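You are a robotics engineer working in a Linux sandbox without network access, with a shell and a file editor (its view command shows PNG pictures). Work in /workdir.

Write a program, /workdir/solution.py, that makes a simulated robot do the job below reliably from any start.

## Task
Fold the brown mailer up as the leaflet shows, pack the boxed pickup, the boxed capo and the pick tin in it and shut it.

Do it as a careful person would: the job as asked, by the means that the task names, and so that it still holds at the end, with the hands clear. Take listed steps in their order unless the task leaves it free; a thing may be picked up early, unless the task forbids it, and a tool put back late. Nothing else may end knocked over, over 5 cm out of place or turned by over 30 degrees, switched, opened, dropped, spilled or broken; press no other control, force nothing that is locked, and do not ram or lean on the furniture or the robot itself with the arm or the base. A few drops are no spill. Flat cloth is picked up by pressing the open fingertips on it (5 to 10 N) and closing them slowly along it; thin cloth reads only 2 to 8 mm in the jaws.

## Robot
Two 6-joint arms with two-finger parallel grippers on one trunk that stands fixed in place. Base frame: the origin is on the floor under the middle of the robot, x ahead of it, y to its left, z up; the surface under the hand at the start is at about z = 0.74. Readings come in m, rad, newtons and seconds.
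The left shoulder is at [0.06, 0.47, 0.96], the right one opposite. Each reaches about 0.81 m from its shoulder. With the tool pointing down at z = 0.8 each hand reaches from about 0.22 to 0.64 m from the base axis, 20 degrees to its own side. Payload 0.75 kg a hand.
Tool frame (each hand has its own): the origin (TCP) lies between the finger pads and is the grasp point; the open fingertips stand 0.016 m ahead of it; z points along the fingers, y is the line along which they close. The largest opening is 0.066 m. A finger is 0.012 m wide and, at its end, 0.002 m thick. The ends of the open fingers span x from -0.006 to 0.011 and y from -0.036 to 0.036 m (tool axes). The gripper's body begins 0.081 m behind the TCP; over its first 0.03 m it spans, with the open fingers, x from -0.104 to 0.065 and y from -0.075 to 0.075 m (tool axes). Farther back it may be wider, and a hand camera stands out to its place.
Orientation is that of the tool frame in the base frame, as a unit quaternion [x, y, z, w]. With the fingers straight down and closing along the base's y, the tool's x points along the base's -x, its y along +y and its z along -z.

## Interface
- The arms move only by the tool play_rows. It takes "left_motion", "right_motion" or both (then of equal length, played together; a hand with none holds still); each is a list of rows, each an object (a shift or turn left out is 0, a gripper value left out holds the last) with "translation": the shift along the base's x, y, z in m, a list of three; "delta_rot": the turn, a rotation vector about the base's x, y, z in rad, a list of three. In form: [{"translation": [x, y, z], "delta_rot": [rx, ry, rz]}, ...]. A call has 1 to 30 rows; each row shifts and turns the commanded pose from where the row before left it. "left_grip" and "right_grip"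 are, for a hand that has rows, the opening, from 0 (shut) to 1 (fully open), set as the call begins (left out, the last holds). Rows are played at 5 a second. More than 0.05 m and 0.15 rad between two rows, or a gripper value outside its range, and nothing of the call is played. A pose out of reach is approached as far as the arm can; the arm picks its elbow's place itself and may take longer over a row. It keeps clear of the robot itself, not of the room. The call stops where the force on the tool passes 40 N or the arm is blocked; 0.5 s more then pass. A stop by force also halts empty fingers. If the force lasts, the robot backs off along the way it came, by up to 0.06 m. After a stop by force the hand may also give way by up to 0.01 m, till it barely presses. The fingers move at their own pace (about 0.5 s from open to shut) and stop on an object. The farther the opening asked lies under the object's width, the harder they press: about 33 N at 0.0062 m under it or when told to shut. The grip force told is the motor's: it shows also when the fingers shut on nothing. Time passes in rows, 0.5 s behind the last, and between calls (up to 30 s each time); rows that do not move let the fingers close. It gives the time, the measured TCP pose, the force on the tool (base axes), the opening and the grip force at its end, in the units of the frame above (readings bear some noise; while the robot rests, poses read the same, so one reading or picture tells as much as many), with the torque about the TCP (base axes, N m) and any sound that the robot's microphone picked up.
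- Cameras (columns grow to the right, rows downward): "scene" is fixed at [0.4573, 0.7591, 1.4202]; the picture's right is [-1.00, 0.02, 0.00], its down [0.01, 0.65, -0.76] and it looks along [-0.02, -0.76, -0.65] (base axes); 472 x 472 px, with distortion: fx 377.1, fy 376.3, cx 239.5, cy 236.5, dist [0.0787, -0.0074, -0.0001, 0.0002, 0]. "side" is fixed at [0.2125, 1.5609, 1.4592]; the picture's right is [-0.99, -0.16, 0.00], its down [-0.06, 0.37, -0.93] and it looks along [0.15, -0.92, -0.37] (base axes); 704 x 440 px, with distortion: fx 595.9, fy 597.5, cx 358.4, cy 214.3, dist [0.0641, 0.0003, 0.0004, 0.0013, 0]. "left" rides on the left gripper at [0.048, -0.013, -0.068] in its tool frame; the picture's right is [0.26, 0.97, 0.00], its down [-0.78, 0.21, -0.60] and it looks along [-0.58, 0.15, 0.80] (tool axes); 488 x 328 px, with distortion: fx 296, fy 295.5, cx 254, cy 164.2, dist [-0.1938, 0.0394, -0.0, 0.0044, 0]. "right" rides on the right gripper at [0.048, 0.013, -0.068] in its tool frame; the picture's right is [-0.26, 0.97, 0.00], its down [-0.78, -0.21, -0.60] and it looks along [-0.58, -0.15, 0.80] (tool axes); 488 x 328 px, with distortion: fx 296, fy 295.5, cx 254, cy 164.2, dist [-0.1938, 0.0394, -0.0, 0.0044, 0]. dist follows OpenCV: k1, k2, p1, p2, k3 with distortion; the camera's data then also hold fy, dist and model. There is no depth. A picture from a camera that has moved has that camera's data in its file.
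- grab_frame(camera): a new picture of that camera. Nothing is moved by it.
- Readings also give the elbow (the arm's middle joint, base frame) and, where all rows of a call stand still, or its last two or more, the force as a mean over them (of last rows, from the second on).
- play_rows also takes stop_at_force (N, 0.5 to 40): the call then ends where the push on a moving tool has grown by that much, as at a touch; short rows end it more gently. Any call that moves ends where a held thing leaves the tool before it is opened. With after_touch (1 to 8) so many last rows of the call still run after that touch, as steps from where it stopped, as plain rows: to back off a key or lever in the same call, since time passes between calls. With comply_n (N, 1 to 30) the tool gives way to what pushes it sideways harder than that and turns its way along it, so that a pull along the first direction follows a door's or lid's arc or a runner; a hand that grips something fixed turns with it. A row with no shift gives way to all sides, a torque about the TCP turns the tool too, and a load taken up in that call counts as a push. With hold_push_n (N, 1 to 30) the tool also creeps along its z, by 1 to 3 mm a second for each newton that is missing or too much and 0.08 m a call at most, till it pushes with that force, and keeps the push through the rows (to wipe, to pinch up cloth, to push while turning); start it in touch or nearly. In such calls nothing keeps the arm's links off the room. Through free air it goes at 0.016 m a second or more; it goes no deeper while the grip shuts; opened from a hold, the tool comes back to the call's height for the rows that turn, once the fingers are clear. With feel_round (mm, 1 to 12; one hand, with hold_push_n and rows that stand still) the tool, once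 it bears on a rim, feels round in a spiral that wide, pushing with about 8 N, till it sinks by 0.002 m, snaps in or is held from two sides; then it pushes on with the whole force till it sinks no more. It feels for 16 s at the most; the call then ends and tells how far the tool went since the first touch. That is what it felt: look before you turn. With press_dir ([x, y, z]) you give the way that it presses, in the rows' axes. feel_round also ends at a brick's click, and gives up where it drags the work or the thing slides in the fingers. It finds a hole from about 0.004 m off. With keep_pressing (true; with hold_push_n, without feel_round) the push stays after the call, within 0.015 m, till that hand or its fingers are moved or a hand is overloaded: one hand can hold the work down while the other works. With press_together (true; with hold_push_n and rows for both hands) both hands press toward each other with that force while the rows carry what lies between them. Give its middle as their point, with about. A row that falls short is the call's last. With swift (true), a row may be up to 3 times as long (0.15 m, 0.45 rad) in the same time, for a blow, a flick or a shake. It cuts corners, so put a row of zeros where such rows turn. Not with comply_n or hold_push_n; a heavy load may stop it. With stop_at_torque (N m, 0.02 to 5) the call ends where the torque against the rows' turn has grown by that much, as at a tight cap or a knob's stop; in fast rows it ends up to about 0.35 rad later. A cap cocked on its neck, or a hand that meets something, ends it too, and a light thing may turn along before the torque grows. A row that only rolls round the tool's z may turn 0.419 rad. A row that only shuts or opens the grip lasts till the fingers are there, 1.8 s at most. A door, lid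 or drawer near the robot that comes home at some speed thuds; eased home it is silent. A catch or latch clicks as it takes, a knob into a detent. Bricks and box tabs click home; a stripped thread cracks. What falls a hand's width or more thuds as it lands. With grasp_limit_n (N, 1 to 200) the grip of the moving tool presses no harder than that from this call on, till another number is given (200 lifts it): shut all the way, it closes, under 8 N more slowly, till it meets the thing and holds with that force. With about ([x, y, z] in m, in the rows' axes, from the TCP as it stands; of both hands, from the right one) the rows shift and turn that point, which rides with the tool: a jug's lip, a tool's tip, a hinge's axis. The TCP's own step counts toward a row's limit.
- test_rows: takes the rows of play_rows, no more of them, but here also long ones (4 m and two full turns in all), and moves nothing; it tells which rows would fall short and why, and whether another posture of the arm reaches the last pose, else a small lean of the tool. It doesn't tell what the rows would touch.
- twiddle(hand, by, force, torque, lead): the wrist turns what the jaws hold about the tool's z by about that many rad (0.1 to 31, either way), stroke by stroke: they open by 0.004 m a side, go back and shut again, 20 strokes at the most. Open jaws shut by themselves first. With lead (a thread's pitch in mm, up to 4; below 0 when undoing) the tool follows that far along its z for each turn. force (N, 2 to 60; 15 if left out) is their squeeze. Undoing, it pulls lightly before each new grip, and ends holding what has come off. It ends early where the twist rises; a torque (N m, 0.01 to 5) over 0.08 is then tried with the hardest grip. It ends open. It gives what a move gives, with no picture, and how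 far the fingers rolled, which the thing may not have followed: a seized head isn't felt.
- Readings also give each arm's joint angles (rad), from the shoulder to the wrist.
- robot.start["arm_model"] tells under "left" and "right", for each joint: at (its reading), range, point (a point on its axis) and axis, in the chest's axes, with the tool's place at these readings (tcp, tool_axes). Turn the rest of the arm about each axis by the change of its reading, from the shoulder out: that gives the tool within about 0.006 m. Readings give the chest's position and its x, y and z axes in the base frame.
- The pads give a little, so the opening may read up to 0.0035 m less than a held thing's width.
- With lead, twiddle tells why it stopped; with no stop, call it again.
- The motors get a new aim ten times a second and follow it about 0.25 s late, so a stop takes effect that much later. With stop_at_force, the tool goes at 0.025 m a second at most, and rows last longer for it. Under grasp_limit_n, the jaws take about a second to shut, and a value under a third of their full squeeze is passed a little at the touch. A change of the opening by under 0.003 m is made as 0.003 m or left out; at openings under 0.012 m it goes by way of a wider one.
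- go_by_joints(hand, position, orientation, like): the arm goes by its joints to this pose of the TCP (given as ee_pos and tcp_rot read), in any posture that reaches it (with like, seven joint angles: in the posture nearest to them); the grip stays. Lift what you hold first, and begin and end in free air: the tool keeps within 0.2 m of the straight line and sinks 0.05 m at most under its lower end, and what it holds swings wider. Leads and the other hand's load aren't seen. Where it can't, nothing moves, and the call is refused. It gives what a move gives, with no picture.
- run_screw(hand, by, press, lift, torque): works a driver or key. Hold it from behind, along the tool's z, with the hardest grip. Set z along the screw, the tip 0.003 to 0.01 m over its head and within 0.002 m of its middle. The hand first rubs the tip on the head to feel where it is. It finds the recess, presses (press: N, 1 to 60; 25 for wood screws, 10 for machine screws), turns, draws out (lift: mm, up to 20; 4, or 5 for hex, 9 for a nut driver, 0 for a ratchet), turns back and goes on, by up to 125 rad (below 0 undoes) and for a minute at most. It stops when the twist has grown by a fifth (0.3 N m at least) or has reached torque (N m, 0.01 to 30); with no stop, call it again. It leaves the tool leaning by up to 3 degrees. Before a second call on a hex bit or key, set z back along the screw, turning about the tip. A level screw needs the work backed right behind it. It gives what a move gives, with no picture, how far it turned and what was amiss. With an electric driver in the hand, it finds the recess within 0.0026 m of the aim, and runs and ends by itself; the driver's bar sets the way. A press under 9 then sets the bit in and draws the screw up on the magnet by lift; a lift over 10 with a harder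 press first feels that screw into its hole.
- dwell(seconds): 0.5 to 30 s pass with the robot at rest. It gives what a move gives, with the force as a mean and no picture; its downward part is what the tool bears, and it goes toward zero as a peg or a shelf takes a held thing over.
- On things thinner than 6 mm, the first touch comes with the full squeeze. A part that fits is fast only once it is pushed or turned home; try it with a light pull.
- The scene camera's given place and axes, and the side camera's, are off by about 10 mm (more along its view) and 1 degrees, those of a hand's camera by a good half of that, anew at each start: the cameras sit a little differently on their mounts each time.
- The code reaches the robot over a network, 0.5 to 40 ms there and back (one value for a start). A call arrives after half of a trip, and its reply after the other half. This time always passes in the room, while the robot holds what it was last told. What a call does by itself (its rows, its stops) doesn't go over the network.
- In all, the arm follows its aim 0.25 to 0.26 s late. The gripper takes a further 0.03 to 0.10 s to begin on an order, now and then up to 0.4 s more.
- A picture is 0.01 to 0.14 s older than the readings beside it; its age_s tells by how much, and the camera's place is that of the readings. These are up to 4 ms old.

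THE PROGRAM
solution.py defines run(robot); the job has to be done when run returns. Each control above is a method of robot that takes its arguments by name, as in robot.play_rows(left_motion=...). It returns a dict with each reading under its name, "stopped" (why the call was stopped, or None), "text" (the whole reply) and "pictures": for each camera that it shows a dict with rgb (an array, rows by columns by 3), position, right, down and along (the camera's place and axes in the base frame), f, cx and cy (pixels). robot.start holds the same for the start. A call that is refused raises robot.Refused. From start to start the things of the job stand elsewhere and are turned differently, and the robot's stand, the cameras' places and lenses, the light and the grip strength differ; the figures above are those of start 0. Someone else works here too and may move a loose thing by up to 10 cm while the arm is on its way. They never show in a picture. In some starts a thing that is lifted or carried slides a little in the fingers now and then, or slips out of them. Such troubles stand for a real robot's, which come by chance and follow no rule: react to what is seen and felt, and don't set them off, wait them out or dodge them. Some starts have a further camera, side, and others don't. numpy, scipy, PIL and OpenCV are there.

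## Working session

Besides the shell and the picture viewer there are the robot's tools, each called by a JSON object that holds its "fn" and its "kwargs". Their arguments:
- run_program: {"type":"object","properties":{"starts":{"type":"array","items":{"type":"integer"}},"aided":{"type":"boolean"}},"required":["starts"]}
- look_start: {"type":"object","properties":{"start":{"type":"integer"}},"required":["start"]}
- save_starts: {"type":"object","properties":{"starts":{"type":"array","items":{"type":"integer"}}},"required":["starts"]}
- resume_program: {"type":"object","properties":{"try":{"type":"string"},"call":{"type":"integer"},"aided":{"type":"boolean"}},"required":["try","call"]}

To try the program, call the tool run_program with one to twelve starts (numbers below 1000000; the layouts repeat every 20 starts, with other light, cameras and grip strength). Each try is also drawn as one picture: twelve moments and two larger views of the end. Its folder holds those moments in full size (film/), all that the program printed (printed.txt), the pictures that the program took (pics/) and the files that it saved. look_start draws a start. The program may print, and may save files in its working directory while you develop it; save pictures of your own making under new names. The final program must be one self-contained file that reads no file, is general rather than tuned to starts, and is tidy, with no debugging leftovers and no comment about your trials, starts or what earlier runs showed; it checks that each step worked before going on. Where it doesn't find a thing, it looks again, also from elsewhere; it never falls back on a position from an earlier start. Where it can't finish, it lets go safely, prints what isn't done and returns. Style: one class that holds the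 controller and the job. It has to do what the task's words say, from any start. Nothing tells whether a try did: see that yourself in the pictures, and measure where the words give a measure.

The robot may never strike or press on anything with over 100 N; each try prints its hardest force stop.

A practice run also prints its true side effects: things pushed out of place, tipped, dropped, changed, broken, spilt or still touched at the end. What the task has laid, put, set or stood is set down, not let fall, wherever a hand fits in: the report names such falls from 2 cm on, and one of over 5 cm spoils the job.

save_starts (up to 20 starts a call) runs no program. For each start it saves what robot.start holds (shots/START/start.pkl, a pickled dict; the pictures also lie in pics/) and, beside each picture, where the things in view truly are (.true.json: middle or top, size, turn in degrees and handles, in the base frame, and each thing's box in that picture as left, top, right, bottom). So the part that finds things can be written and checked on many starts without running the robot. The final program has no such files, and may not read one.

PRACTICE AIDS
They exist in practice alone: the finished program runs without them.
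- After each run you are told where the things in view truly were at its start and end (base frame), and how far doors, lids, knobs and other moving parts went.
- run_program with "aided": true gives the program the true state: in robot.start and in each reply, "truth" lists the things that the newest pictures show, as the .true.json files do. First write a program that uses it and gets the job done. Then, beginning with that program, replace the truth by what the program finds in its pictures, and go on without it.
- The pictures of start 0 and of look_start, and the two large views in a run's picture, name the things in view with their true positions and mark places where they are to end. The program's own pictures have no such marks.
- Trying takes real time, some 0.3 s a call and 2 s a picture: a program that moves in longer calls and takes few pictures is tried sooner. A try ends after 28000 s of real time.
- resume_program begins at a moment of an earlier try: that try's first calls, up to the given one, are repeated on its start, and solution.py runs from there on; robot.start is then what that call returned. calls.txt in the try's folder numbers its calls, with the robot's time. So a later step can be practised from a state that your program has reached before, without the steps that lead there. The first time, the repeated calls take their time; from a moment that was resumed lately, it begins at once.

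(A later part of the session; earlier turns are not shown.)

```bash
cd /workdir; for s in 607 614; do echo == $s; grep -n "^CHECK" runs/072_start$s/out.txt | cut -c1-150; done; grep -h "^CHECK 16 " runs/07[12]_start*/out.txt | sed 's/.*\] //' | tr ' ' '\n' | grep -E "^(L|LW|RW|T)=" | tr '\n' ' '; cat d2/sheet.py
```

```text
== 607
31:CHECK 0 153 t=254 [ 277.  204. -104.] 
39:CHECK 1 209 t=339 [ 277.  200. -105.] LBE=93
47:CHECK 2 264 t=433 [ 277.  198. -105.] RBE=94 LBE=93
60:CHECK 3 385 t=594 [291. 219. -93.] RBE=94 LBE=93 LT=91 LI=8
73:CHECK 4 479 t=728 [300. 230. -93.] RI=6 RT=92 RBE=94 LBE=92 LT=91 LI=7
83:CHECK 5 526 t=818 [371. 155.  -6.] RI=6 RT=91 RBE=94 F=79 RFE=-15 LBE=93 LT=91 LI=7 LFE=-15
89:CHECK 6 563 t=883 [390. 129.  -7.] RI=6 RT=91 B=48 RBE=94 F=81 RFE=-15 LBE=101 LT=91 LI=7 LFE=-15
94:CHECK 7 589 t=951 [324. 181. -77.] RI=6 RT=91 B=47 RBE=94 F=83 RFE=84 LBE=100 LT=91 LI=7 LFE=-15
167:CHECK 8 838 t=1479 [409. 154. -48.] RI=100 RT=80 B=87 RO=90 RBE=90 F=87 RFE=90 LBE=85 LT=90 LI=7 LFE=-15 RW=3
175:CHECK 9 872 t=1541 [443. 112. -61.] RI=100 RT=80 B=87 RO=90 RBE=90 F=87 RFE=90 L=-9 LBE=85 LT=90 LI=7 LFE=86 RW=4
195:CHECK 10 947 t=1641 [ 428.  109. -105.] RI=99 RT=81 B=89 RO=90 RBE=90 F=89 RFE=90 L=-9 LO=90 LBE=90 LT=82 LI=98 LFE=90 RW=4
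205:CHECK 11 1010 t=1746 [353.  91. -13.] RI=99 RT=81 B=89 RO=90 RBE=90 F=89 RFE=90 L=-9 LO=90 LBE=90 LT=82 LI=98 LFE=90 RW=4
213:CHECK 12 1056 t=1801 [355.  90. -13.] RI=99 RT=81 B=89 RO=90 RBE=90 F=89 RFE=90 L=-9 LO=90 LBE=90 LT=82 LI=98 LFE=90 RW=4
221:CHECK 13 1101 t=1863 [356.  89. -12.] RI=98 RT=81 B=89 RO=90 RBE=90 F=89 RFE=90 L=-9 LO=90 LBE=90 LT=82 LI=98 LFE=90 RW=4
230:CHECK 14 1148 t=1963 [385. 131. -91.] RI=98 RT=82 B=90 RO=90 RBE=90 F=90 RFE=90 L=-8 LO=90 LBE=90 LT=82 LI=97 LFE=90 RW=4 T=55
235:CHECK 15 1175 t=2004 [385. 131. -91.] RI=98 RT=82 B=90 RO=90 RBE=90 F=90 RFE=90 L=-8 LO=90 LBE=90 LT=82 LI=97 LW=98 LFE=90 RW=4 T=55
242:CHECK 16 1213 t=2062 [383. 131. -91.] RI=98 RT=82 B=90 RO=90 RBE=90 F=90 RFE=90 L=-7 LO=90 LBE=90 LT=82 LI=97 LW=98 LFE=90 RW=96 T=55
== 614
31:CHECK 0 151 t=238 [ 276.  209. -106.] 
39:CHECK 1 209 t=339 [ 276.  204. -107.] LBE=89
47:CHECK 2 266 t=443 [ 278.  214. -105.] RBE=88 LBE=89
69:CHECK 3 422 t=700 [290. 218. -95.] RBE=88 LT=91 LI=3 LBE=89
114:CHECK 4 742 t=1141 [301. 247. -92.] RBE=87 RT=92 RI=6 LT=90 LI=3 LBE=89
124:CHECK 5 791 t=1236 [372. 158.  -6.] RBE=87 RT=92 RI=5 RFE=-13 LT=91 LI=3 LFE=-13 LBE=89 F=77
130:CHECK 6 826 t=1292 [391. 129.  -7.] RBE=87 B=48 RT=92 RI=5 RFE=-13 LT=91 LI=3 LFE=-13 LBE=89 F=79
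135:CHECK 7 850 t=1354 [326. 182. -75.] RBE=87 B=47 RT=92 RI=5 RFE=84 LT=91 LI=3 LFE=-13 LBE=88 F=85
161:CHECK 8 939 t=1476 [406. 152. -52.] RBE=90 B=91 RO=90 RT=82 RW=4 RI=99 RFE=90 LT=91 LI=3 LFE=-13 LBE=89 F=83
166:CHECK 9 959 t=1519 [446. 112. -60.] RBE=90 B=91 RO=90 RT=82 RW=4 L=-8 RI=98 RFE=90 LT=91 LI=3 LFE=82 LBE=89 F=84
189:CHECK 10 1051 t=1652 [ 430.  113. -107.] RBE=90 B=90 RO=90 RT=83 RW=4 L=-8 RI=97 RFE=90 LT=80 LI=99 LO=90 LFE=90 LBE=90 F=89
199:CHECK 11 1113 t=1750 [355.  87. -13.] RBE=90 B=90 RO=90 RT=84 RW=4 L=-8 RI=97 RFE=90 LT=80 LI=99 LO=90 LFE=90 LBE=90 F=89
209:CHECK 12 1167 t=1824 [356.  89. -13.] RBE=90 B=90 RO=90 RT=83 RW=4 L=-8 RI=97 RFE=90 LT=80 LI=99 LO=90 LFE=90 LBE=90 F=89
217:CHECK 13 1212 t=1890 [354.  89. -13.] RBE=90 B=90 RO=90 RT=83 RW=4 L=-8 RI=96 RFE=90 LT=80 LI=99 LO=90 LFE=90 LBE=90 F=89
227:CHECK 14 1265 t=1991 [386. 128. -92.] RBE=90 B=90 RO=90 RT=84 RW=4 L=-7 RI=96 RFE=90 LT=80 LI=99 LO=90 LFE=90 LBE=90 F=90 T=57
232:CHECK 15 1291 t=2030 [386. 128. -92.] RBE=90 B=90 RO=90 RT=84 RW=4 L=-8 RI=96 RFE=90 LT=80 LI=99 LO=90 LFE=90 LBE=90 F=90 LW=98 T=57
239:CHECK 16 1329 t=2095 [387. 133. -92.] RBE=90 B=90 RO=90 RT=84 RW=99 L=-9 RI=96 RFE=90 LT=80 LI=99 LO=90 LFE=90 LBE=90 F=90 LW=98 T=57
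307:CHECK 17 1569 t=2445 [388. 133. -92.] RBE=90 B=91 RO=90 RT=84 RW=99 L=91 RI=96 RFE=90 LT=80 LI=99 LO=90 LFE=90 LBE=90 F=89 LW=98 T=88
RW=95 LW=98 T=58 RW=97 LW=97 T=58 LW=97 RW=100 T=57 L=-6 LW=98 RW=98 T=57 RW=98 LW=97 T=56 LW=95 T=57 RW=96 LW=98 RW=98 T=55 RW=95 LW=92 T=57 RW=95 LW=96 T=59 RW=97 LW=98 T=59 RW=96 LW=93 T=57 LW=98 RW=97 T=58 RW=95 LW=98 T=57 LW=99 RW=94 T=58 RW=99 LW=96 T=56 L=-7 LW=98 RW=96 T=55 LW=96 RW=96 T=54 LW=98 RW=99 T=56 LW=98 T=56 RW=98 RW=99 L=-9 LW=98 T=57 import sys,pickle,cv2,numpy as np,glob
run=sorted(glob.glob(f'/workdir/runs/{sys.argv[1]}*'))[0]
L=pickle.load(open(run+'/log.pkl','rb'))['log']
P=[(f"{l['n']} {l.get('tag','')}",)+l['pic']+(l['box'],l['n']) for l in L if 'pic' in l]
if len(sys.argv)<3:print([(p[0],p[1][:2]) for p in P]);sys.exit()
N=[int(i) for i in sys.argv[2].split(',')] if ':' not in sys.argv[2] else range(*map(int,sys.argv[2].split(':')))
sel=[p for p in P if p[4] in N]
sys.path.insert(0,'/workdir/dev');from vis0 import proj
out=[];W,H=480,340;span=float(sys.argv[3]) if len(sys.argv)>3 else .55
for tag,c,p,box,_ in sel:
    im=(p['rgb'] if p['rgb'].ndim==3 else cv2.imdecode(p['rgb'],1))[...,::-1]
    if c in('left','right'):im=cv2.resize(cv2.rotate(im,cv2.ROTATE_180),(W,322));im=np.vstack([im,np.zeros((H-322,W,3),np.uint8)])
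    else:
        ce=box[:3,3]/1000+box[:3,1]*.03+[0,0,.06]
        u=proj(p,ce);k=W/(span*p['f']/np.linalg.norm(ce-p['position']))
        im=cv2.warpAffine(im,np.array([[k,0,W/2-k*u[0]],[0,k,H/2-k*u[1]]]),(W,H),flags=cv2.INTER_CUBIC)
    im=(255*(im/255.)**.75).astype(np.uint8);cv2.putText(im,f'{tag} {c}',(4,H-6),0,.55,(0,255,255),2);out.append(im)
n=min(3 if len(out)in(5,6,9) else 4,len(out))
while len(out)%n:out.append(out[0]*0)
cv2.imwrite('/workdir/tmp/a.png',np.vstack([np.hstack(out[i:i+n]) for i in range(0,len(out),n)]))
```

```bash
cd /workdir; cat src/a_head.py
```

```text
"""Fold a roll-end mailer from its flat blank, pack three goods in it and shut it.

Lengths are in mm and angles in degrees, but joint angles in rad. A pose is a 4 x 4 matrix; a hand's
pose has the tool's axes and its origin between the fingertips. The mailer's frame lies on the table
under the middle of its floor, with y toward the lid.
"""
import contextlib
import functools
import itertools
import re

import cv2
import numpy as np
from scipy.ndimage import map_coordinates
from scipy.optimize import least_squares
from scipy.spatial import cKDTree
from scipy.spatial.transform import Rotation

X, Y, UP = np.eye(3)
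HANDS = ('left', 'right')
SIDE = {'left': -1, 'right': 1}
OTHER = {'left': 'right', 'right': 'left'}
TABLE = 740.0
OPEN = 66.0
EDGE_TILT = 7
PACK_SLANT = 19
SHUT_SLANT = 12
BOARD = 9.0
SPRING_BACK = 0.57
TRIES = 6

# Where the mailer has to lie for the hands to reach each part of it: x, y and turn.
FLAT_SPOT = 277, 210, -106
HOOK_SPOT = 293, 228, -93
INLAND_SPOT = 322, 226, -97
TURNING_SPOT = 345, 205, -52
FRONT_SPOT = 366, 146, -8
BACK_SPOT = 390, 126, -7
RIGHT_EAR_SPOT = 322, 180, -76
RIGHT_WALL_SPOT = 406, 150, -52
LEFT_EAR_SPOT = 440, 110, -60
LEFT_WALL_SPOT = 430, 114, -105
PACK_SPOT = 354, 86, -12
SHUT_SPOT = 388, 128, -92
DRAG_POINTS = [(x, y, 3) for y, half in ((-25, 210), (30, 210), (95, 130), (190, 120)) for x in np.linspace(-half, half, 7)]

# The goods: size, tint (the logarithms of red and of blue over green, and their spread) and place along the mailer.
GOODS = {'boxed pickup': ((100, 45, 22), ((-0.12, 0.34), 0.24), 3),
         'boxed capo': ((85, 36, 18), ((-0.46, -0.15), 0.2), 56),
         'pick tin': ((60, 42, 16), ((0.1, -0.78), 0.3), -53)}
GOODS_AREAS = (390, -200), (500, -130), (310, -260), (330, -70), (460, -280), (360, 80), (390, -200)


class Trouble(Exception):
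    """A step did not work."""


def unit(v):
    v = np.asarray(v, float)
    return v / np.linalg.norm(v, axis=-1, keepdims=True)


def cos_sin(angle):
    return np.cos(np.radians(angle)), np.sin(np.radians(angle))


def pose_of(rot=np.eye(3), origin=(0, 0, 0)):
    shape = np.broadcast_shapes(np.shape(rot)[:-2], np.shape(origin)[:-1])
    pose = np.zeros(shape + (4, 4))
    pose[..., :3, :3], pose[..., :3, 3], pose[..., 3, 3] = rot, origin, 1
    return pose


def shift(*by):
    return pose_of(origin=np.asarray(by[0] if len(by) == 1 else by, float))


def spin(axis, angle, about=(0, 0, 0)):
    """The turn by an angle about a line."""
    c, s = cos_sin(np.asarray(angle)[..., None, None])
    cross = np.cross(np.eye(3), unit(axis))
    rot = np.eye(3) + s * cross + (1 - c) * cross @ cross
    return pose_of(rot, np.asarray(about, float) - rot @ np.asarray(about, float))


def apply(pose, points):
    return np.asarray(points, float) @ np.swapaxes(pose[..., :3, :3], -1, -2) + (
        pose[..., None, :3, 3] if pose.ndim > 2 else pose[:3, 3])


def inverse(pose):
    return np.linalg.inv(pose)


def turn_between(a, b):
    return Rotation.from_matrix(b[:3, :3] @ a[:3, :3].T).as_rotvec()


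def blend(a, b, part):
    rot = Rotation.from_rotvec(turn_between(a, b) * part).as_matrix() @ a[:3, :3]
    return pose_of(rot, a[:3, 3] + part * (b[:3, 3] - a[:3, 3]))


def on_table(x, y, yaw):
    return shift(np.stack([x, y, np.full(np.shape(x), TABLE)], -1)) @ spin(UP, yaw)


def spot_of(pose):
    return np.array([pose[0, 3], pose[1, 3], np.degrees(np.arctan2(pose[1, 0], pose[0, 0]))])


def hand_pose(tip, camera, lean=0, toward=0):
    """Fingers down with the camera's side at one bearing, then leant toward another."""
    x = np.array([*cos_sin(camera), 0])
    upright = pose_of(np.c_[x, np.cross(-UP, x), -UP])
    return shift(tip) @ spin([*cos_sin(toward + 90), 0], lean) @ upright


# The blank: for each panel its parent, a point of its crease, the way it points and its outline.
def oblong(x0, x1, y0, y1):
    return [(x0, y0), (x1, y0), (x1, y1), (x0, y1)]


def cut_out():
    ear = [(100, 64.3), (153.5, 64.3), (158.5, 69), (158.5, 113), (133, 126), (100, 128.3)]
    wing = [(92.8, 133), (102, 134.5), (112, 138.7), (122, 145.5), (132, 155.5), (143, 169), (153, 183.5),
            (153, 222.3), (92.8, 243.5)]
    tuck = [(88, 250.2), (87.6, 292), (85.3, 301), (80, 308), (71, 312.3)]
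    panels = {
        'floor': (None, (0, 61.6), (0, -1), oblong(-103.2, 103.2, -61.6, 61.6)),
        'front': ('floor', (0, -61.6), (0, -1), oblong(-100, 100, -130.7, -61.6)),
        'back': ('floor', (0, 61.6), (0, 1), oblong(-100, 100, 61.6, 130.5)),
        'lid': ('back', (0, 130.5), (0, 1), oblong(-92.8, 92.8, 130.5, 250.2)),
        'tuck': ('lid', (0, 250.2), (0, 1), tuck + [(-x, y) for x, y in tuck[::-1]])}
    for name, side in SIDE.items():
        for part, parent, crease, outline in (
                ('front ear', 'front', 100, np.multiply(ear, (1, -1))), ('back ear', 'back', 100, ear),
                ('wing', 'lid', 92.8, wing), ('outer', 'floor', 103.2, oblong(103.2, 172.6, -63, 63)),
                ('top', name + ' outer', 172.6, oblong(172.6, 179.1, -58.6, 58.6)),
                ('inner', name + ' top', 179.1, [(179.1, -58.5), (247.3, -56.2), (247.3, 56.2), (179.1, 58.5)])):
            panels[f'{name} {part}'] = parent, (side * crease, 0), (side, 0), np.multiply(outline, (side, 1))
    return panels


def grid(low, high, step):
    axes = [np.linspace(a, b, int(np.ceil((b - a) / c)) + 1) for a, b, c in np.broadcast(low, high, step)]
    return np.stack(np.meshgrid(*axes), -1).reshape(-1, len(axes))


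def fill(outline):
    """Points spread over a panel."""
    outline = np.array(outline, np.float32)
    inside = [p for p in grid(outline.min(0), outline.max(0), 9) if cv2.pointPolygonTest(outline, p, True) > -2]
    return np.c_[inside, np.full(len(inside), CARD / 2)]


def branch(name):
    """The numbers of a panel and of all that hang on it."""
    return [list(PANELS).index(name)] + [number for child in PANELS if PANELS[child][0] == name for number in branch(child)]


BLOCK = grid((-0.5, -0.5, 0), (0.5, 0.5, 1), (0.25, 0.25, 1))
CARD = 3.0
PANELS = cut_out()
BRANCHES = {name: branch(name) for name in PANELS}
PANEL_POINTS = {name: fill(panel[3]) for name, panel in PANELS.items()}


def crease(name, angle):
    """What folding a panel by an angle does to it, in the axes of the flat blank."""
    _, point, way, _ = PANELS[name]
    return spin(np.cross([*way, 0], UP), angle, [*point, CARD / 2])


def panel_poses(folds):
    poses = {None: np.eye(4)}
    for name, (parent, *_) in PANELS.items():
        poses[name] = poses[parent] @ crease(name, folds[name]) if folds.get(name) else poses[parent]
    return poses


@functools.lru_cache(64)
def stacked_poses(angles):
    poses = panel_poses(dict(zip(PANELS, angles)))
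    return np.array([poses[name] for name in PANELS])


def grip_at(x, y, bearing, camera):
    """A pinch on the flat blank: the fingers point along a bearing, the camera to their left (1) or right (-1)."""
    along = np.array([*cos_sin(bearing), 0])
    side = camera * np.cross(UP, along)
    return pose_of(np.c_[side, np.cross(along, side), along], (x, y, CARD / 2))


LOW_EAR_GRIP, MIDDLE_EAR_GRIP, HIGH_EAR_GRIP = grip_at(-132, 96, -8, -1), grip_at(-134, 84, -60, 1), grip_at(-134, 96, -65, 1)
TUCK_GRIP = grip_at(-68, 288, -20, 1)

# The arms: waist, shoulder, elbow, forearm roll, wrist pitch and wrist roll.
TCP_TO_TIP = shift(2.5, 0, 16)
WRIST_TO_TOOL = np.array([[0, 0, 1.0], [0, 1, 0], [-1, 0, 0]])
JOINT_STIFFNESS = np.array([75, 265, 227, 14, 37, 14.0]) * 1000
JOINT_SAG = np.array([0, 0.042, 0.021, 0.07, 0.055, 0]) / 1000
JOINT_FRICTION = np.array([0.0028, 0, 0.0073, 0.0027, 0.0034, 0.003])
SHOULDER_FRICTION = 0.03 / 1000
BEYOND_REACH = -0.1
PLATFORM_EDGE, PLATFORM_TOP = 180, 833
GRIPPER_BLOCKS = np.array([((-27, -76, -118), (23, 76, -91)), ((35, -34, -108), (60, 34, -84)),
                           ((-118, -30, -153), (-27, 30, -106)), ((-35, -35, -246), (30, 35, -118))], float)
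GRIPPER_CORNERS = np.array([(x, y, z) for block in GRIPPER_BLOCKS
                            for x in block[:, 0] for y in block[:, 1] for z in block[:, 2]])

GRIPPER_BODY = np.vstack([grid(*block, 18) for block in GRIPPER_BLOCKS])
CLEARANCE = 24
ARM_ERRORS = np.r_[np.radians([1, 1, 1, 2, 2, 1.5]), 8, 8, 8, np.radians([1, 1, 1])]
CAMERA_SHAKE = np.r_[0.7, 0.7, 0.7, np.radians([0.2, 0.2, 0.2])]
EDGE_NOISE = 1.5
GREATEST_FOLDS = {'floor': 55, 'outer': 50, 'back': 94, 'lid': 94}
SPOT_SPREAD = np.array([8, 8, 3.0])
SEARCH_SPAN = np.array([132, 168, 49])
BARE_TABLE = (195, -110), (640, 540)
FREE_SPACE = np.array([(1, 0, 530), (1, 0.7, 770)])


def gripper_points(width):
    fingers = [(x * (6 + back / 3), side * (width / 2 + outer * back * 0.3), -back)
               for back in range(0, 73, 12) for x in (-1, 1) for side in (-1, 1) for outer in (0, 1)]
    return np.vstack([GRIPPER_BODY, fingers])
```

```bash
cd /workdir; python d2/sheet.py 072_start607 1219,1223,1225,1227,1229,1231; sed -n 168,175p runs/072_start607/out.txt | cut -c1-160; sed -n 162,166p runs/072_start614/out.txt | cut -c1-160; cat tmp/t1.py
```

```text
845 look l1 190:0.76 e[-2.6 10.6  0.1] d1.4 L=-1(-9)~4 LT=104(90)~1
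WRONG 845 False {} {} [-3. 11.  0.]
852 look l1 236:0.95 e[ 2.1  2.2 -0. ] d1.4 L=2(-9)~1 LT=104(90)~5
859 look l1 205:0.98 e[-1.7  6.6  0.2] d1.2 L=2(-9)~5 LT=100(90)~0
864 pinch: box[ 7. -2. -0.] B=87 F=88 L=-9 RW=3 w1.8 e[-2. -1. -2.]
866 top: box[-5. -6. -0.] F=84 LFE=145 w2.1 e[-1.  6. -0.]
871 free: box[-1. -8.  2.] F=87 LFE=86 w25.0 e[-1.  0. -3.]
CHECK 9 872 t=1541 [443. 112. -61.] RI=100 RT=80 B=87 RO=90 RBE=90 F=87 RFE=90 L=-9 LBE=85 LT=90 LI=7 LFE=86 RW=4
946 look l1 152:0.89 e[ 2.5 -0.7  0. ] d1.2 L=1(-8)~4
951 pinch: box[-2. -0. -0.] tilt1 RW=4 L=-8 LO=1 F=88 w1.9 e[-3. -0.  2.]
953 top: box[-1.  5. -2.] tilt7 LFE=137 F=84 w3.0 e[-7. 12.  1.]
958 free: box[-0.  4. -0.] tilt8 LFE=82 w25.1 e[-0.  0.  3.]
CHECK 9 959 t=1519 [446. 112. -60.] RBE=90 B=91 RO=90 RT=82 RW=4 L=-8 RI=98 RFE=90 LT=91 LI=3 LFE=82 LBE=89 F=84
import sys,pickle,glob,numpy as np
np.set_printoptions(precision=0,suppress=True,linewidth=200)
L=pickle.load(open(glob.glob(f'runs/{sys.argv[1]}')[0]+'/log.pkl','rb'))['log']
a,b=map(int,sys.argv[2:4]);names=sys.argv[4:] or ['brown mailer']
old={}
for l in L:
  T={t['name']:t for t in l.get('truth') or []}
  ch={n[13:]:round(t['now']) for n,t in T.items() if 'now' in t and abs(t['now']-old.get(n,0))>1.5}
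  old.update({n:t['now'] for n,t in T.items() if 'now' in t and n[13:] in ch})
  if a<=l['n']<=b:
    B=l['box'];print(l['n'],'/'.join(w for w in l['where'][1:] if w not in('move','move_hands','play','call'))[-26:],'bel',np.array([B[0,3],B[1,3],np.degrees(np.arctan2(B[1,0],B[0,0]))]),*[f"{n[-6:]}{np.array(T[n]['centre'])*1000} {T[n]['yaw']} t{T[n]['tilt']}" for n in names if n in T],f"w{l.get('left_gripper_width',0)*1000:.1f}/{l.get('right_gripper_width',0)*1000:.1f}",np.array(l.get('left_wrist_torque',[0]))*100,ch or '')
```

View /workdir/tmp/a.png

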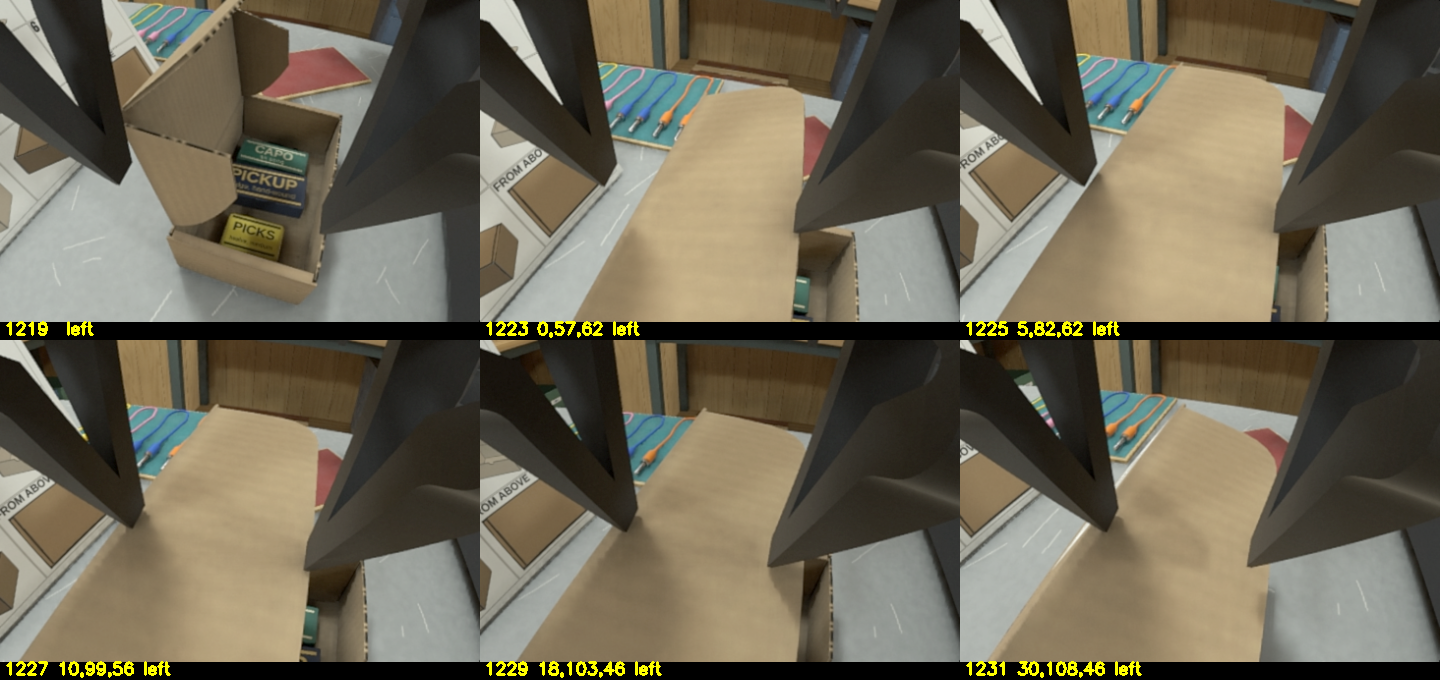

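```bash
cd /workdir; grep -n "^CHECK [3-8] " runs/072_start511/out.txt | cut -c1-130; awk '/^CHECK 7 /{f=1} f' runs/072_start511/out.txt | cut -c1-130 | head -75
```

```text
57:CHECK 3 326 t=546 [291. 223. -94.] LBE=91 LT=91 LI=7 RBE=92
65:CHECK 4 388 t=636 [299. 231. -91.] LBE=91 LT=90 LI=7 RBE=92 RT=9 RI=89
75:CHECK 5 438 t=732 [370. 158.  -6.] LBE=91 LT=90 LI=7 RBE=92 F=78 LFE=-15 RFE=-15 RT=9 RI=89
81:CHECK 6 474 t=793 [389. 123.  -4.] B=48 LBE=91 LT=90 LI=7 RBE=91 F=83 LFE=-15 RFE=-15 RT=9 RI=89
87:CHECK 7 506 t=866 [323. 180. -76.] B=47 LBE=89 LT=90 LI=7 RBE=91 F=85 LFE=-15 RFE=85 RT=9 RI=89
608:CHECK 8 1973 t=2582 [407. 150. -48.] B=92 LBE=76 LT=91 LI=7 RBE=90 F=83 LFE=-12 RO=90 RFE=90 RT=60 RI=120
CHECK 7 506 t=866 [323. 180. -76.] B=47 LBE=89 LT=90 LI=7 RBE=91 F=85 LFE=-15 RFE=85 RT=9 RI=89
513 look r1 91:0.79 e[ 3.3 -8.   0.5] d1.8 RBE=98(91)~1 RT=100(9)~1
520 look r1 142:0.97 e[-0.  -1.6  0.2] d1.1 RBE=98(91)~5 RT=94(9)~1
528 look r1 128:0.80 e[-1.1 -0.9 -0.3] d1.2 RBE=98(91)~5 RT=93(9)~0
534 look r1 201:0.79 e[ 4.2 -5.6 -0.4] d1.2 F=-0(0)~1 B=43(40)~2 RBE=98(91)~5 RT=93(9)~3
538 look r2 275:0.80 e[ 4.4 -5.7 -0.2] d0.9 F=0(0)~1 B=44(40)~1 RBE=98(91)~5 RT=98(9)~2
542 look r3 204:0.86 e[ 4.3 -5.3 -0.1] d0.8 F=1(0)~0 B=43(40)~1 RBE=98(91)~5 RT=98(9)~2
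546 look r4 148:0.76 e[ 4.3 -5.3 -0. ] d0.7 F=0(0)~0 B=42(40)~1 RBE=98(91)~5 RT=98(9)~1
550 LOST right 5 [-4.3  5.3  0. ]
550 look r1 99:0.71 e[ 0.3 -2.5 -0.4] d1.3 F=-1(0)~1 B=39(40)~2 RBE=98(91)~5 RT=96(9)~2
554 LOST right 5 [-4.3  5.3  0. ]
554 look r1 153:0.95 e[ 0.2 -0.6 -0. ] d1.2 F=2(0)~1 B=41(40)~2 RBE=98(91)~5 RT=96(9)~2
559 pinch: box[ 0. -1.  0.] B=40 w2.0 e[-0. -0. -0.]
562 back up: box[1. 3. 2.] B=85 LBE=86 w2.0 e[-2. -2. -2.]
566 look r1 158:0.76 e[-0.7 -0.4  0.2] d1.2 B=85(85)~1 RBE=98(91)~5 RT=94(9)~0
572 pinch: box[-1.  1.  1.] RI=86 w2.0 e[ 8.  0. -0.]
574 raised: box[-1.  3.  1.] RO=73 RFE=87 RT=5 RI=33 w2.0 e[3. 2. 2.]
582 look r1 201:0.84 e[-2.  -0.7  0.5] d1.2 B=85(86)~1 RBE=99(91)~5 RO=33(40)~1 RT=76(7)~1
586 look r2 207:0.72 e[-2.2  0.1  0.4] d0.9 B=85(86)~1 RBE=101(91)~5 RO=32(40)~1 RT=78(7)~1
590 look r3 230:0.81 e[-1.9  0.1  0.5] d0.7 B=85(86)~1 RBE=102(91)~5 RO=32(40)~1 RT=78(7)~1
593 back up: box[ 1.  1. -1.] B=92 RO=40 RT=7 RI=65 w2.0 e[-5. -2. -5.]
598 straddle: box[ 1.  1. -1.] RO=42 RT=12 RI=103 w66.1 e[-0.  1.  2.]
600 upright: box[3. 3. 0.] tilt3 LO=3 RO=73 RT=10 RI=88 RW=-2 w66.1 e[16.  2. -3.]
608 rolled: box[2. 7. 2.] LO=1 RBE=89 RO=86 RFE=89 RT=1 RI=129 RW=5 w43.8 e[-2. 11. 25.]
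610 shut: box[3. 1. 0.] tilt2 RW=8 w40.3 e[-7.  0.  6.]
612 rock: box[3. 2. 0.] tilt1 RW=9 w35.4 e[-4.  0.  4.]
615 light: box[3. 2. 0.] RO=89 RT=14 RW=0 w25.8 e[0. 2. 3.]
617 shut: box[3. 2. 0.] RT=24 RI=135 w15.4 e[4. 2. 3.]
619 rock: box[4. 3. 0.] RT=28 RI=134 w13.9 e[5. 3. 4.]
622 light: box[4. 3. 0.]  w14.5 e[5. 3. 4.]
624 shut: box[4. 3. 0.] RT=32 w12.8 e[5. 3. 4.]
627 light: box[4. 3. 1.]  w13.6 e[5. 3. 4.]
629 shut: box[4. 3. 1.] RT=37 w11.9 e[6. 3. 5.]
632 light: box[4. 3. 1.]  w12.8 e[6. 3. 4.]
634 shut: box[4. 3. 1.] RT=43 w10.7 e[6. 3. 4.]
637 light: box[3. 4. 1.] RI=126 w11.6 e[6. 3. 4.]
639 shut: box[3. 4. 1.] RT=47 w9.9 e[7. 4. 4.]
642 light: box[3. 4. 1.] RI=125 w11.0 e[6. 4. 4.]
644 shut: box[3. 4. 1.] RT=50 w9.0 e[7. 4. 4.]
648 f8: box[3. 2. 0.] RT=54 RI=123 w8.7 e[8. 2. 4.]
650 f10: box[3. 2. 0.] RT=57 w8.4 e[8. 1. 4.]
652 f12: box[3. 2. 0.] RT=59 w8.1 e[8. 0. 3.]
654 f14: box[3. 1. 0.]  w8.4 e[ 8. -0.  3.]
656 f16: box[ 4.  1. -1.]  w8.1 e[ 8. -2.  2.]
658 f18: box[ 4.  1. -1.]  w8.4 e[ 8. -2.  2.]
660 f20: box[ 3.  0. -1.]  w8.4 e[ 8. -3.  1.]
662 f22: box[ 3.  0. -1.]  w8.4 e[ 8. -5. -3.]
664 f24: box[ 2. -1. -1.]  w8.7 e[ 8. -9. -9.]
666 f26: box[ 3. -1. -2.]  w8.4 e[  7. -12. -14.]
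671 felt: box[6. 5. 2.] tilt2 LBE=84 RT=43 RI=115 w20.0 e[4. 3. 6.]
673 shut: box[6. 5. 2.] tilt2 RT=50 RI=125 w9.6 e[7. 4. 6.]
676 light: box[6. 5. 2.] tilt2 RI=123 w10.7 e[7. 4. 7.]
678 shut: box[7. 6. 2.] tilt2 RT=54 w8.7 e[7. 4. 7.]
682 f8: box[5. 4. 1.] RT=58 RI=121 w8.4 e[ 9.  1. -1.]
684 f10: box[5. 4. 1.]  w8.4 e[ 9. -0. -1.]
686 f12: box[5. 4. 1.]  w8.4 e[ 9. -1. -1.]
688 f14: box[5. 4. 1.]  w8.4 e[ 9. -1. -1.]
690 f16: box[4. 3. 1.]  w8.4 e[ 9. -1. -1.]
692 f18: box[5. 2. 0.]  w8.4 e[ 9. -3. -2.]
694 f20: box[4. 2. 0.]  w8.4 e[ 9. -5. -5.]
696 f22: box[4. 2. 0.]  w8.4 e[ 9. -8. -9.]
698 f24: box[ 4.  0. -1.]  w8.4 e[  9. -10. -11.]
700 f26: box[ 4. -1. -1.]  w8.7 e[  9. -14. -15.]
705 felt: box[7. 7. 3.] tilt2 LBE=83 RT=44 RI=115 w20.6 e[4. 3. 3.]
707 shut: box[7. 8. 3.] tilt2 RT=52 RI=124 w9.6 e[8. 4. 4.]
710 light: box[7. 8. 3.] tilt2 RI=122 w11.0 e[8. 4. 4.]
712 shut: box[7. 8. 3.] tilt2 RT=56 w8.7 e[8. 4. 5.]
716 f8: box[5. 5. 2.] LO=1 RT=59 RI=121 w8.1 e[ 9. -2. -4.]
718 f10: box[5. 5. 2.]  w8.4 e[ 9. -2. -4.]
720 f12: box[5. 5. 1.]  w8.4 e[ 9. -3. -4.]
722 f14: box[5. 4. 1.]  w8.4 e[ 9. -4. -4.]
724 f16: box[5. 4. 1.]  w8.4 e[ 9. -4. -4.]
726 f18: box[5. 4. 1.]  w8.4 e[ 9. -4. -4.]
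728 f20: box[5. 4. 1.]  w8.4 e[ 9. -5. -4.]
730 f22: box[5. 4. 1.]  w8.4 e[ 9. -6. -5.]
```

```bash
cd /workdir; sed -n 57,65p runs/072_start511/out.txt | cut -c1-260; cat tmp/h1.py; python tmp/t1.py 072_start511 345 385 | cut -c1-150; for r in runs/072_start*; do echo $r; grep -B7 -E "^CHECK [34] " $r/out.txt | grep -E "caught|up:" | cut -c1-110; done
```

```text
CHECK 3 326 t=546 [291. 223. -94.] LBE=91 LT=91 LI=7 RBE=92
338 look r1 120:0.96 e[ 0.9  1.  -0.4] d1.3 LT=98(91)~5
    6:0/52/2.0 13:4/49/3.1 20:7/49/2.5 28:13/49/3.3 36:18/49/2.9 38:24/48/1.9
371 caught: box[-5.  1.  0.] RT=6 w66.1 e[ 1. -1. -1.]
376 up: box[-15.   4.   2.] RT=2 RI=84 w54.2 e[-8.  8. 24.]
378 top: box[-15.   4.   2.] RT=18 RI=151 w54.2 e[-0.  3.  1.]
381 free: box[-15.   4.   2.] RT=9 RI=89 w54.2 e[-1. -1.  0.]
385 look r1 177:0.76 e[ 1.4 -7.2  1.2] d1.6 LT=98(90)~5 RT=97(9)~1
CHECK 4 388 t=636 [299. 231. -91.] LBE=91 LT=90 LI=7 RBE=92 RT=9 RI=89
import sys,glob;sys.path.insert(0,'d2')
from vl import *
import pickle
def series(run,hand):
    D=pickle.load(open(glob.glob(f'runs/{run}*')[0]+'/log.pkl','rb'));L=D['log']
    class R:start=D['start']
    P=MailerPacker(R);now={};out=[];cur=[]
    for l in L:
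        for t in l.get('truth') or []:
            if 'now' in t:now[t['name'][13:]]=t['now']
        w=l['where']
        if f'{hand}_hook' in w and 'close_lightly' in w:
            P.reading=l;P.errors=l['errors'];tip=inverse(l['box'])@P.tip(hand);g=inverse(l['box'])@l['goal'][hand];wd=P.width(hand)
            f=[apply(tip,(0,s*wd/2,0)) for s in(-1,1)];f=max(f,key=lambda p:abs(p[0]))
            tilt=np.degrees(np.arcsin(tip[0,2]))*SIDE[hand]
            cur.append((l['n'],abs(f[0])-172.6,f[2],tilt,wd,l[hand+'_gripper_force'],now.get(hand+' outer wall',0),now.get(hand+' wall top',0),now.get(hand+' inner wall',0)))
        elif cur:out.append(np.array(cur));cur=[]
    return out
if __name__=='__main__':
  for a in sys.argv[1:]:
    run,hand=a.split(':')
    for S in series(run,hand):
        print(a,' '.join(f'[z{z:.0f} r{np.hypot(x,z):.0f} w{w:.0f} f{f:.1f} {o:.0f},{t:.0f},{i:.0f}]' for n,x,z,tl,w,f,o,t,i in S[-13:]))
345 t/catch_edge/close_lightly bel [293. 224. -94.] mailer[292. 221. 741.] -94.0 t0 w0.0/58.3 [-8. -4. 11.] 
346 t/catch_edge/close_lightly bel [293. 224. -94.] mailer[292. 222. 741.] -94.0 t0 w0.0/58.3 [-6.  6. 12.] 
347 t/catch_edge/close_lightly bel [293. 224. -94.] mailer[292. 222. 741.] -94.0 t0 w0.0/58.3 [-4. 19. -8.] 
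348 t/catch_edge/close_lightly bel [293. 224. -94.] mailer[292. 223. 741.] -94.0 t0 w0.0/55.1 [ -8.  19. -10.] 
349 ch_edge/close_lightly/wait bel [293. 224. -94.] mailer[292. 223. 741.] -94.0 t0 w0.0/55.1 [-10.  16.  -6.] 
350 t/catch_edge/close_lightly bel [293. 224. -94.] mailer[292. 223. 741.] -94.0 t0 w0.0/55.1 [-3. 16. -5.] 
351 t/catch_edge/close_lightly bel [293. 224. -94.] mailer[292. 223. 741.] -94.0 t0 w0.0/54.8 [ -3.   8. -13.] 
352 t/catch_edge/close_lightly bel [293. 224. -94.] mailer[292. 224. 741.] -94.0 t0 w0.0/51.9 [-4.  0.  3.] 
353 ch_edge/close_lightly/wait bel [293. 224. -94.] mailer[293. 224. 741.] -94.0 t0 w0.0/52.2 [-3. 18. -6.] {'right outer wall': 2}
354 ge/lift_edge/close_lightly bel [293. 224. -94.] mailer[293. 224. 741.] -94.0 t0 w0.0/51.9 [ -5.  13. -13.] 
355 ge/lift_edge/close_lightly bel [293. 224. -94.] mailer[293. 224. 741.] -94.0 t0 w0.0/48.7 [-6. 18. -9.] {'right wall top': 2}
356 ft_edge/close_lightly/wait bel [293. 224. -94.] mailer[293. 224. 741.] -94.0 t0 w0.0/49.0 [-2. 12. -5.] 
357 ge/lift_edge/close_lightly bel [293. 224. -94.] mailer[293. 224. 741.] -94.0 t0 w0.0/49.0 [ -3.  19. -11.] {'right inner wall': 3, 'right wall top
358 ge/lift_edge/close_lightly bel [293. 224. -94.] mailer[293. 224. 741.] -94.0 t0 w0.0/48.7 [-2. 11. -4.] {'right outer wall': 3}
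359 ge/lift_edge/close_lightly bel [293. 224. -94.] mailer[293. 224. 741.] -94.0 t0 w0.0/48.7 [ -5.   8. -10.] {'right wall top': 5}
360 ge/lift_edge/close_lightly bel [293. 224. -94.] mailer[293. 224. 741.] -94.0 t0 w0.0/48.4 [-3.  6. -8.] {'right inner wall': 6, 'right outer wall'
361 ge/lift_edge/close_lightly bel [293. 224. -94.] mailer[293. 224. 741.] -94.0 t0 w0.0/48.7 [-5. 10. -2.] {'right wall top': 7}
362 ge/lift_edge/close_lightly bel [293. 224. -94.] mailer[293. 224. 741.] -94.0 t0 w0.0/48.7 [-1.  5. -6.] {'right inner wall': 9, 'right wall top': 
363 ge/lift_edge/close_lightly bel [293. 224. -94.] mailer[293. 224. 741.] -94.0 t0 w0.0/49.0 [-5.  8. -3.] {'right inner wall': 12, 'right wall top':
364 ge/lift_edge/close_lightly bel [293. 224. -94.] mailer[293. 225. 741.] -94.0 t0 w0.0/48.7 [-7. 22.  0.] 
365 ge/lift_edge/close_lightly bel [293. 224. -94.] mailer[293. 225. 741.] -94.0 t0 w0.0/48.7 [-6. 17. -9.] {'right inner wall': 14, 'right wall top':
366 ge/lift_edge/close_lightly bel [293. 224. -94.] mailer[293. 225. 741.] -94.0 t0 w0.0/48.7 [-4. 11. -3.] 
367 ge/lift_edge/close_lightly bel [293. 224. -94.] mailer[293. 225. 741.] -94.0 t0 w0.0/48.7 [-5. 10. -2.] {'right wall top': 18}
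368 ge/lift_edge/close_lightly bel [293. 224. -94.] mailer[293. 225. 741.] -94.0 t0 w0.0/48.4 [ -6.   9. -13.] {'right wall top': 24}
369 _flat/catch_edge/lift_edge bel [293. 224. -94.] mailer[293. 225. 741.] -94.0 t0 w0.0/66.1 [-4.  4. -1.] {'right inner wall': -1, 'right wall top':
370 _flat/catch_edge/lift_edge bel [293. 224. -94.] mailer[293. 225. 741.] -94.0 t0 w0.0/66.1 [-3.  5. -4.] 
371 /catch_edge/lift_edge/peek bel [293. 224. -94.] mailer[293. 225. 741.] -94.0 t0 w0.0/0.0 [0] 
372 ght_hook/fold_up/fold_flat bel [293. 224. -94.] mailer[293. 225. 741.] -94.0 t0 w0.0/53.9 [-4.  7. -5.] 
373 ght_hook/fold_up/fold_flat bel [293. 224. -94.] mailer[293. 225. 741.] -94.0 t0 w0.0/53.9 [-3.  5. -6.] 
374 old_up/fold_flat/push_over bel [293. 224. -94.] mailer[297. 234. 741.] -92.0 t0 w0.0/57.4 [-2. 26. -4.] {'right inner wall': 14, 'right wall top':
375 old_up/fold_flat/push_over bel [293. 224. -94.] mailer[297. 235. 741.] -92.0 t0 w0.0/54.2 [  9.  -2. -10.] {'right inner wall': 84, 'right wall to
376 p/fold_flat/push_over/peek bel [293. 224. -94.] mailer[297. 235. 741.] -92.0 t0 w0.0/0.0 [0] 
377 old_up/fold_flat/push_over bel [293. 224. -94.] mailer[297. 235. 741.] -92.0 t0 w0.0/54.2 [ 6.  6. -7.] {'right inner wall': 151, 'right wall top'
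378 p/fold_flat/push_over/peek bel [293. 224. -94.] mailer[297. 235. 741.] -92.0 t0 w0.0/0.0 [0] 
379 p/fold_flat/push_over/wait bel [293. 224. -94.] mailer[297. 235. 741.] -92.0 t0 w0.0/54.2 [ 4. 10. -7.] 
380 old_up/fold_flat/push_over bel [293. 224. -94.] mailer[297. 235. 741.] -92.0 t0 w0.0/54.2 [ 2. 10. -9.] {'right inner wall': 89, 'right wall top':
381 p/fold_flat/push_over/peek bel [293. 224. -94.] mailer[297. 235. 741.] -92.0 t0 w0.0/0.0 [0] 
382 pect/look/look/view/travel bel [293. 224. -94.] mailer[297. 235. 741.] -92.0 t0 w0.0/54.2 [ 3.  2. -3.] 
383 pect/look/look/view/travel bel [293. 224. -94.] mailer[297. 235. 741.] -92.0 t0 w0.0/66.1 [ 5.  5. -3.] 
384 t/look/look/view/snap/wait bel [293. 224. -94.] mailer[297. 235. 741.] -92.0 t0 w0.0/66.1 [ 1.  9. -4.] 
385 expect/look/look/view/snap bel [293. 224. -94.] mailer[297. 235. 741.] -92.0 t0 w0.0/0.0 [0] 
runs/072_start402
351 caught: box[ 2.  2. -0.] LBE=91 w65.7 e[1. 1. 1.]
388 caught: box[ 3.  3. -1.] LT=10 LI=5 w65.7 e[ 0.  0. -1.]
393 up: box[ 4.  3. -1.] LO=11 LT=42 LI=20 w54.2 e[-3.  2. -0.]
450 caught: box[ 0. -1. -0.] RT=7 w66.0 e[-1. -1. -1.]
455 up: box[-3.  2.  1.] RO=10 RI=16 RT=49 w54.9 e[ 1.  2. -3.]
runs/072_start406
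312 caught: box[ 2.  1. -1.] LT=4 w65.6 e[ 1. -3.  1.]
317 up: box[ 4.  3. -1.] LO=10 LI=28 LT=39 w54.1 e[-3.  1.  0.]
459 caught: box[-4.  2.  1.] RI=3 RT=7 w65.6 e[ 0. -0. -0.]
464 up: box[-10.   4.   2.] RO=4 RI=23 RT=44 w53.9 e[ 4.  5. -1.]
runs/072_start511
309 caught: box[ 1.  2. -1.] LT=4 LI=2 w65.5 e[ 1. -5.  1.]
314 up: box[ 2.  3. -1.] LO=11 LT=47 LI=18 w53.9 e[-3.  1.  1.]
371 caught: box[-5.  1.  0.] RT=6 w66.1 e[ 1. -1. -1.]
376 up: box[-15.   4.   2.] RT=2 RI=84 w54.2 e[-8.  8. 24.]
runs/072_start518
326 caught: box[ 2.  1. -1.] LT=4 w65.6 e[ 1. -1. -1.]
331 up: box[ 2.  1. -1.] LO=12 LT=47 LI=17 w54.1 e[-1.  2. -1.]
390 caught: box[-1.  2.  0.] RI=3 RT=7 w66.0 e[ 0. -2.  0.]
395 up: box[-4.  3.  0.] RI=18 RO=11 RT=44 w54.3 e[ 4.  2. -1.]
runs/072_start519
334 caught: box[ 2.  0. -1.] LBE=92 LT=6 w65.9 e[ 2. -2.  0.]
339 up: box[ 3.  1. -1.] LO=10 LT=51 LI=16 w54.4 e[-2.  1.  1.]
395 caught: box[-1.  1.  0.] RT=6 RI=2 w65.9 e[ 2. -0.  1.]
400 up: box[-8.  4.  1.] RO=8 RT=44 RI=20 w54.4 e[ 4.  5. -0.]
runs/072_start604
335 caught: box[ 2.  1. -1.] LT=6 w66.1 e[ 0. -2. -0.]
340 up: box[ 3.  2. -1.] LO=12 LT=46 LI=17 w54.2 e[-0. -0. -2.]
397 caught: box[-2.  0.  0.] RI=2 RT=5 w66.1 e[ 0. -0.  1.]
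402 up: box[-7.  2.  1.] RI=18 RO=12 RT=42 w54.2 e[ 4.  2. -3.]
runs/072_start605
331 caught: box[ 3.  1. -1.] LT=3 w66.0 e[ 1. -1. -0.]
336 up: box[ 3.  2. -2.] LO=12 LT=45 LI=18 w54.2 e[-3.  0. -1.]
473 caught: box[-1.  3.  0.] RT=8 w66.0 e[-2.  0.  1.]
478 up: box[-4.  4.  1.] RO=11 RT=51 RI=12 w54.2 e[ 1.  3. -1.]
runs/072_start607
332 caught: box[ 4.  1. -1.] LBE=93 LT=5 w66.0 e[ 1. -3. -1.]
368 caught: box[ 5.  1. -1.]  w65.5 e[ 0. -2. -1.]
373 up: box[ 5.  1. -1.] LO=14 LT=44 LI=16 w53.8 e[-1. -0. -2.]
467 up: box[-2.  1.  1.] RI=17 RT=43 RO=14 w54.1 e[ 3.  3. -1.]
runs/072_start609
348 caught: box[3. 1. 0.] LBE=92 LI=2 LT=6 w65.9 e[ 0. -4. -2.]
353 up: box[ 2.  2. -1.] LO=12 LI=17 LT=45 w54.0 e[-3. -0. -1.]
412 caught: box[-0.  1.  1.] RI=2 RT=5 w65.6 e[ 0. -0. -0.]
417 up: box[-2.  2.  1.] RO=12 RI=18 RT=46 w54.0 e[ 1.  4. -1.]
runs/072_start610
344 caught: box[2. 1. 0.] LT=6 LI=2 w66.1 e[ 1. -4.  1.]
349 up: box[ 3.  1. -1.] LO=10 LT=47 LI=18 w54.4 e[-3. -1.  0.]
406 caught: box[-1. -0.  1.] RI=4 RT=8 w66.1 e[ 2. -1.  1.]
411 up: box[-4.  1.  2.] RI=19 RT=48 RO=9 w54.4 e[ 3.  3. -1.]
runs/072_start613
596 caught: box[ 4.  1. -1.] LT=4 LI=2 w66.0 e[ 0. -2.  1.]
632 caught: box[ 4.  1. -0.]  w65.7 e[ 1. -2.  1.]
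637 up: box[ 4.  1. -1.] LO=14 LT=43 LI=16 w54.0 e[-2. -0.  0.]
780 caught: box[-3.  2.  0.] RT=7 w65.8 e[ 2. -1.  1.]
785 up: box[-7.  4.  1.] RO=12 RT=41 RI=17 w54.1 e[ 3.  3. -2.]
runs/072_start614
405 caught: box[-3.  3. -1.] LT=8 w66.1 e[ 0. -2.  1.]
410 up: box[-2.  3. -1.] LT=60 LI=13 LO=7 w54.3 e[-2.  0.  2.]
729 up: box[-18.   1.   1.] RO=6 RT=43 RI=16 LBE=89 w54.0 e[ 3.  5. -2.]
```

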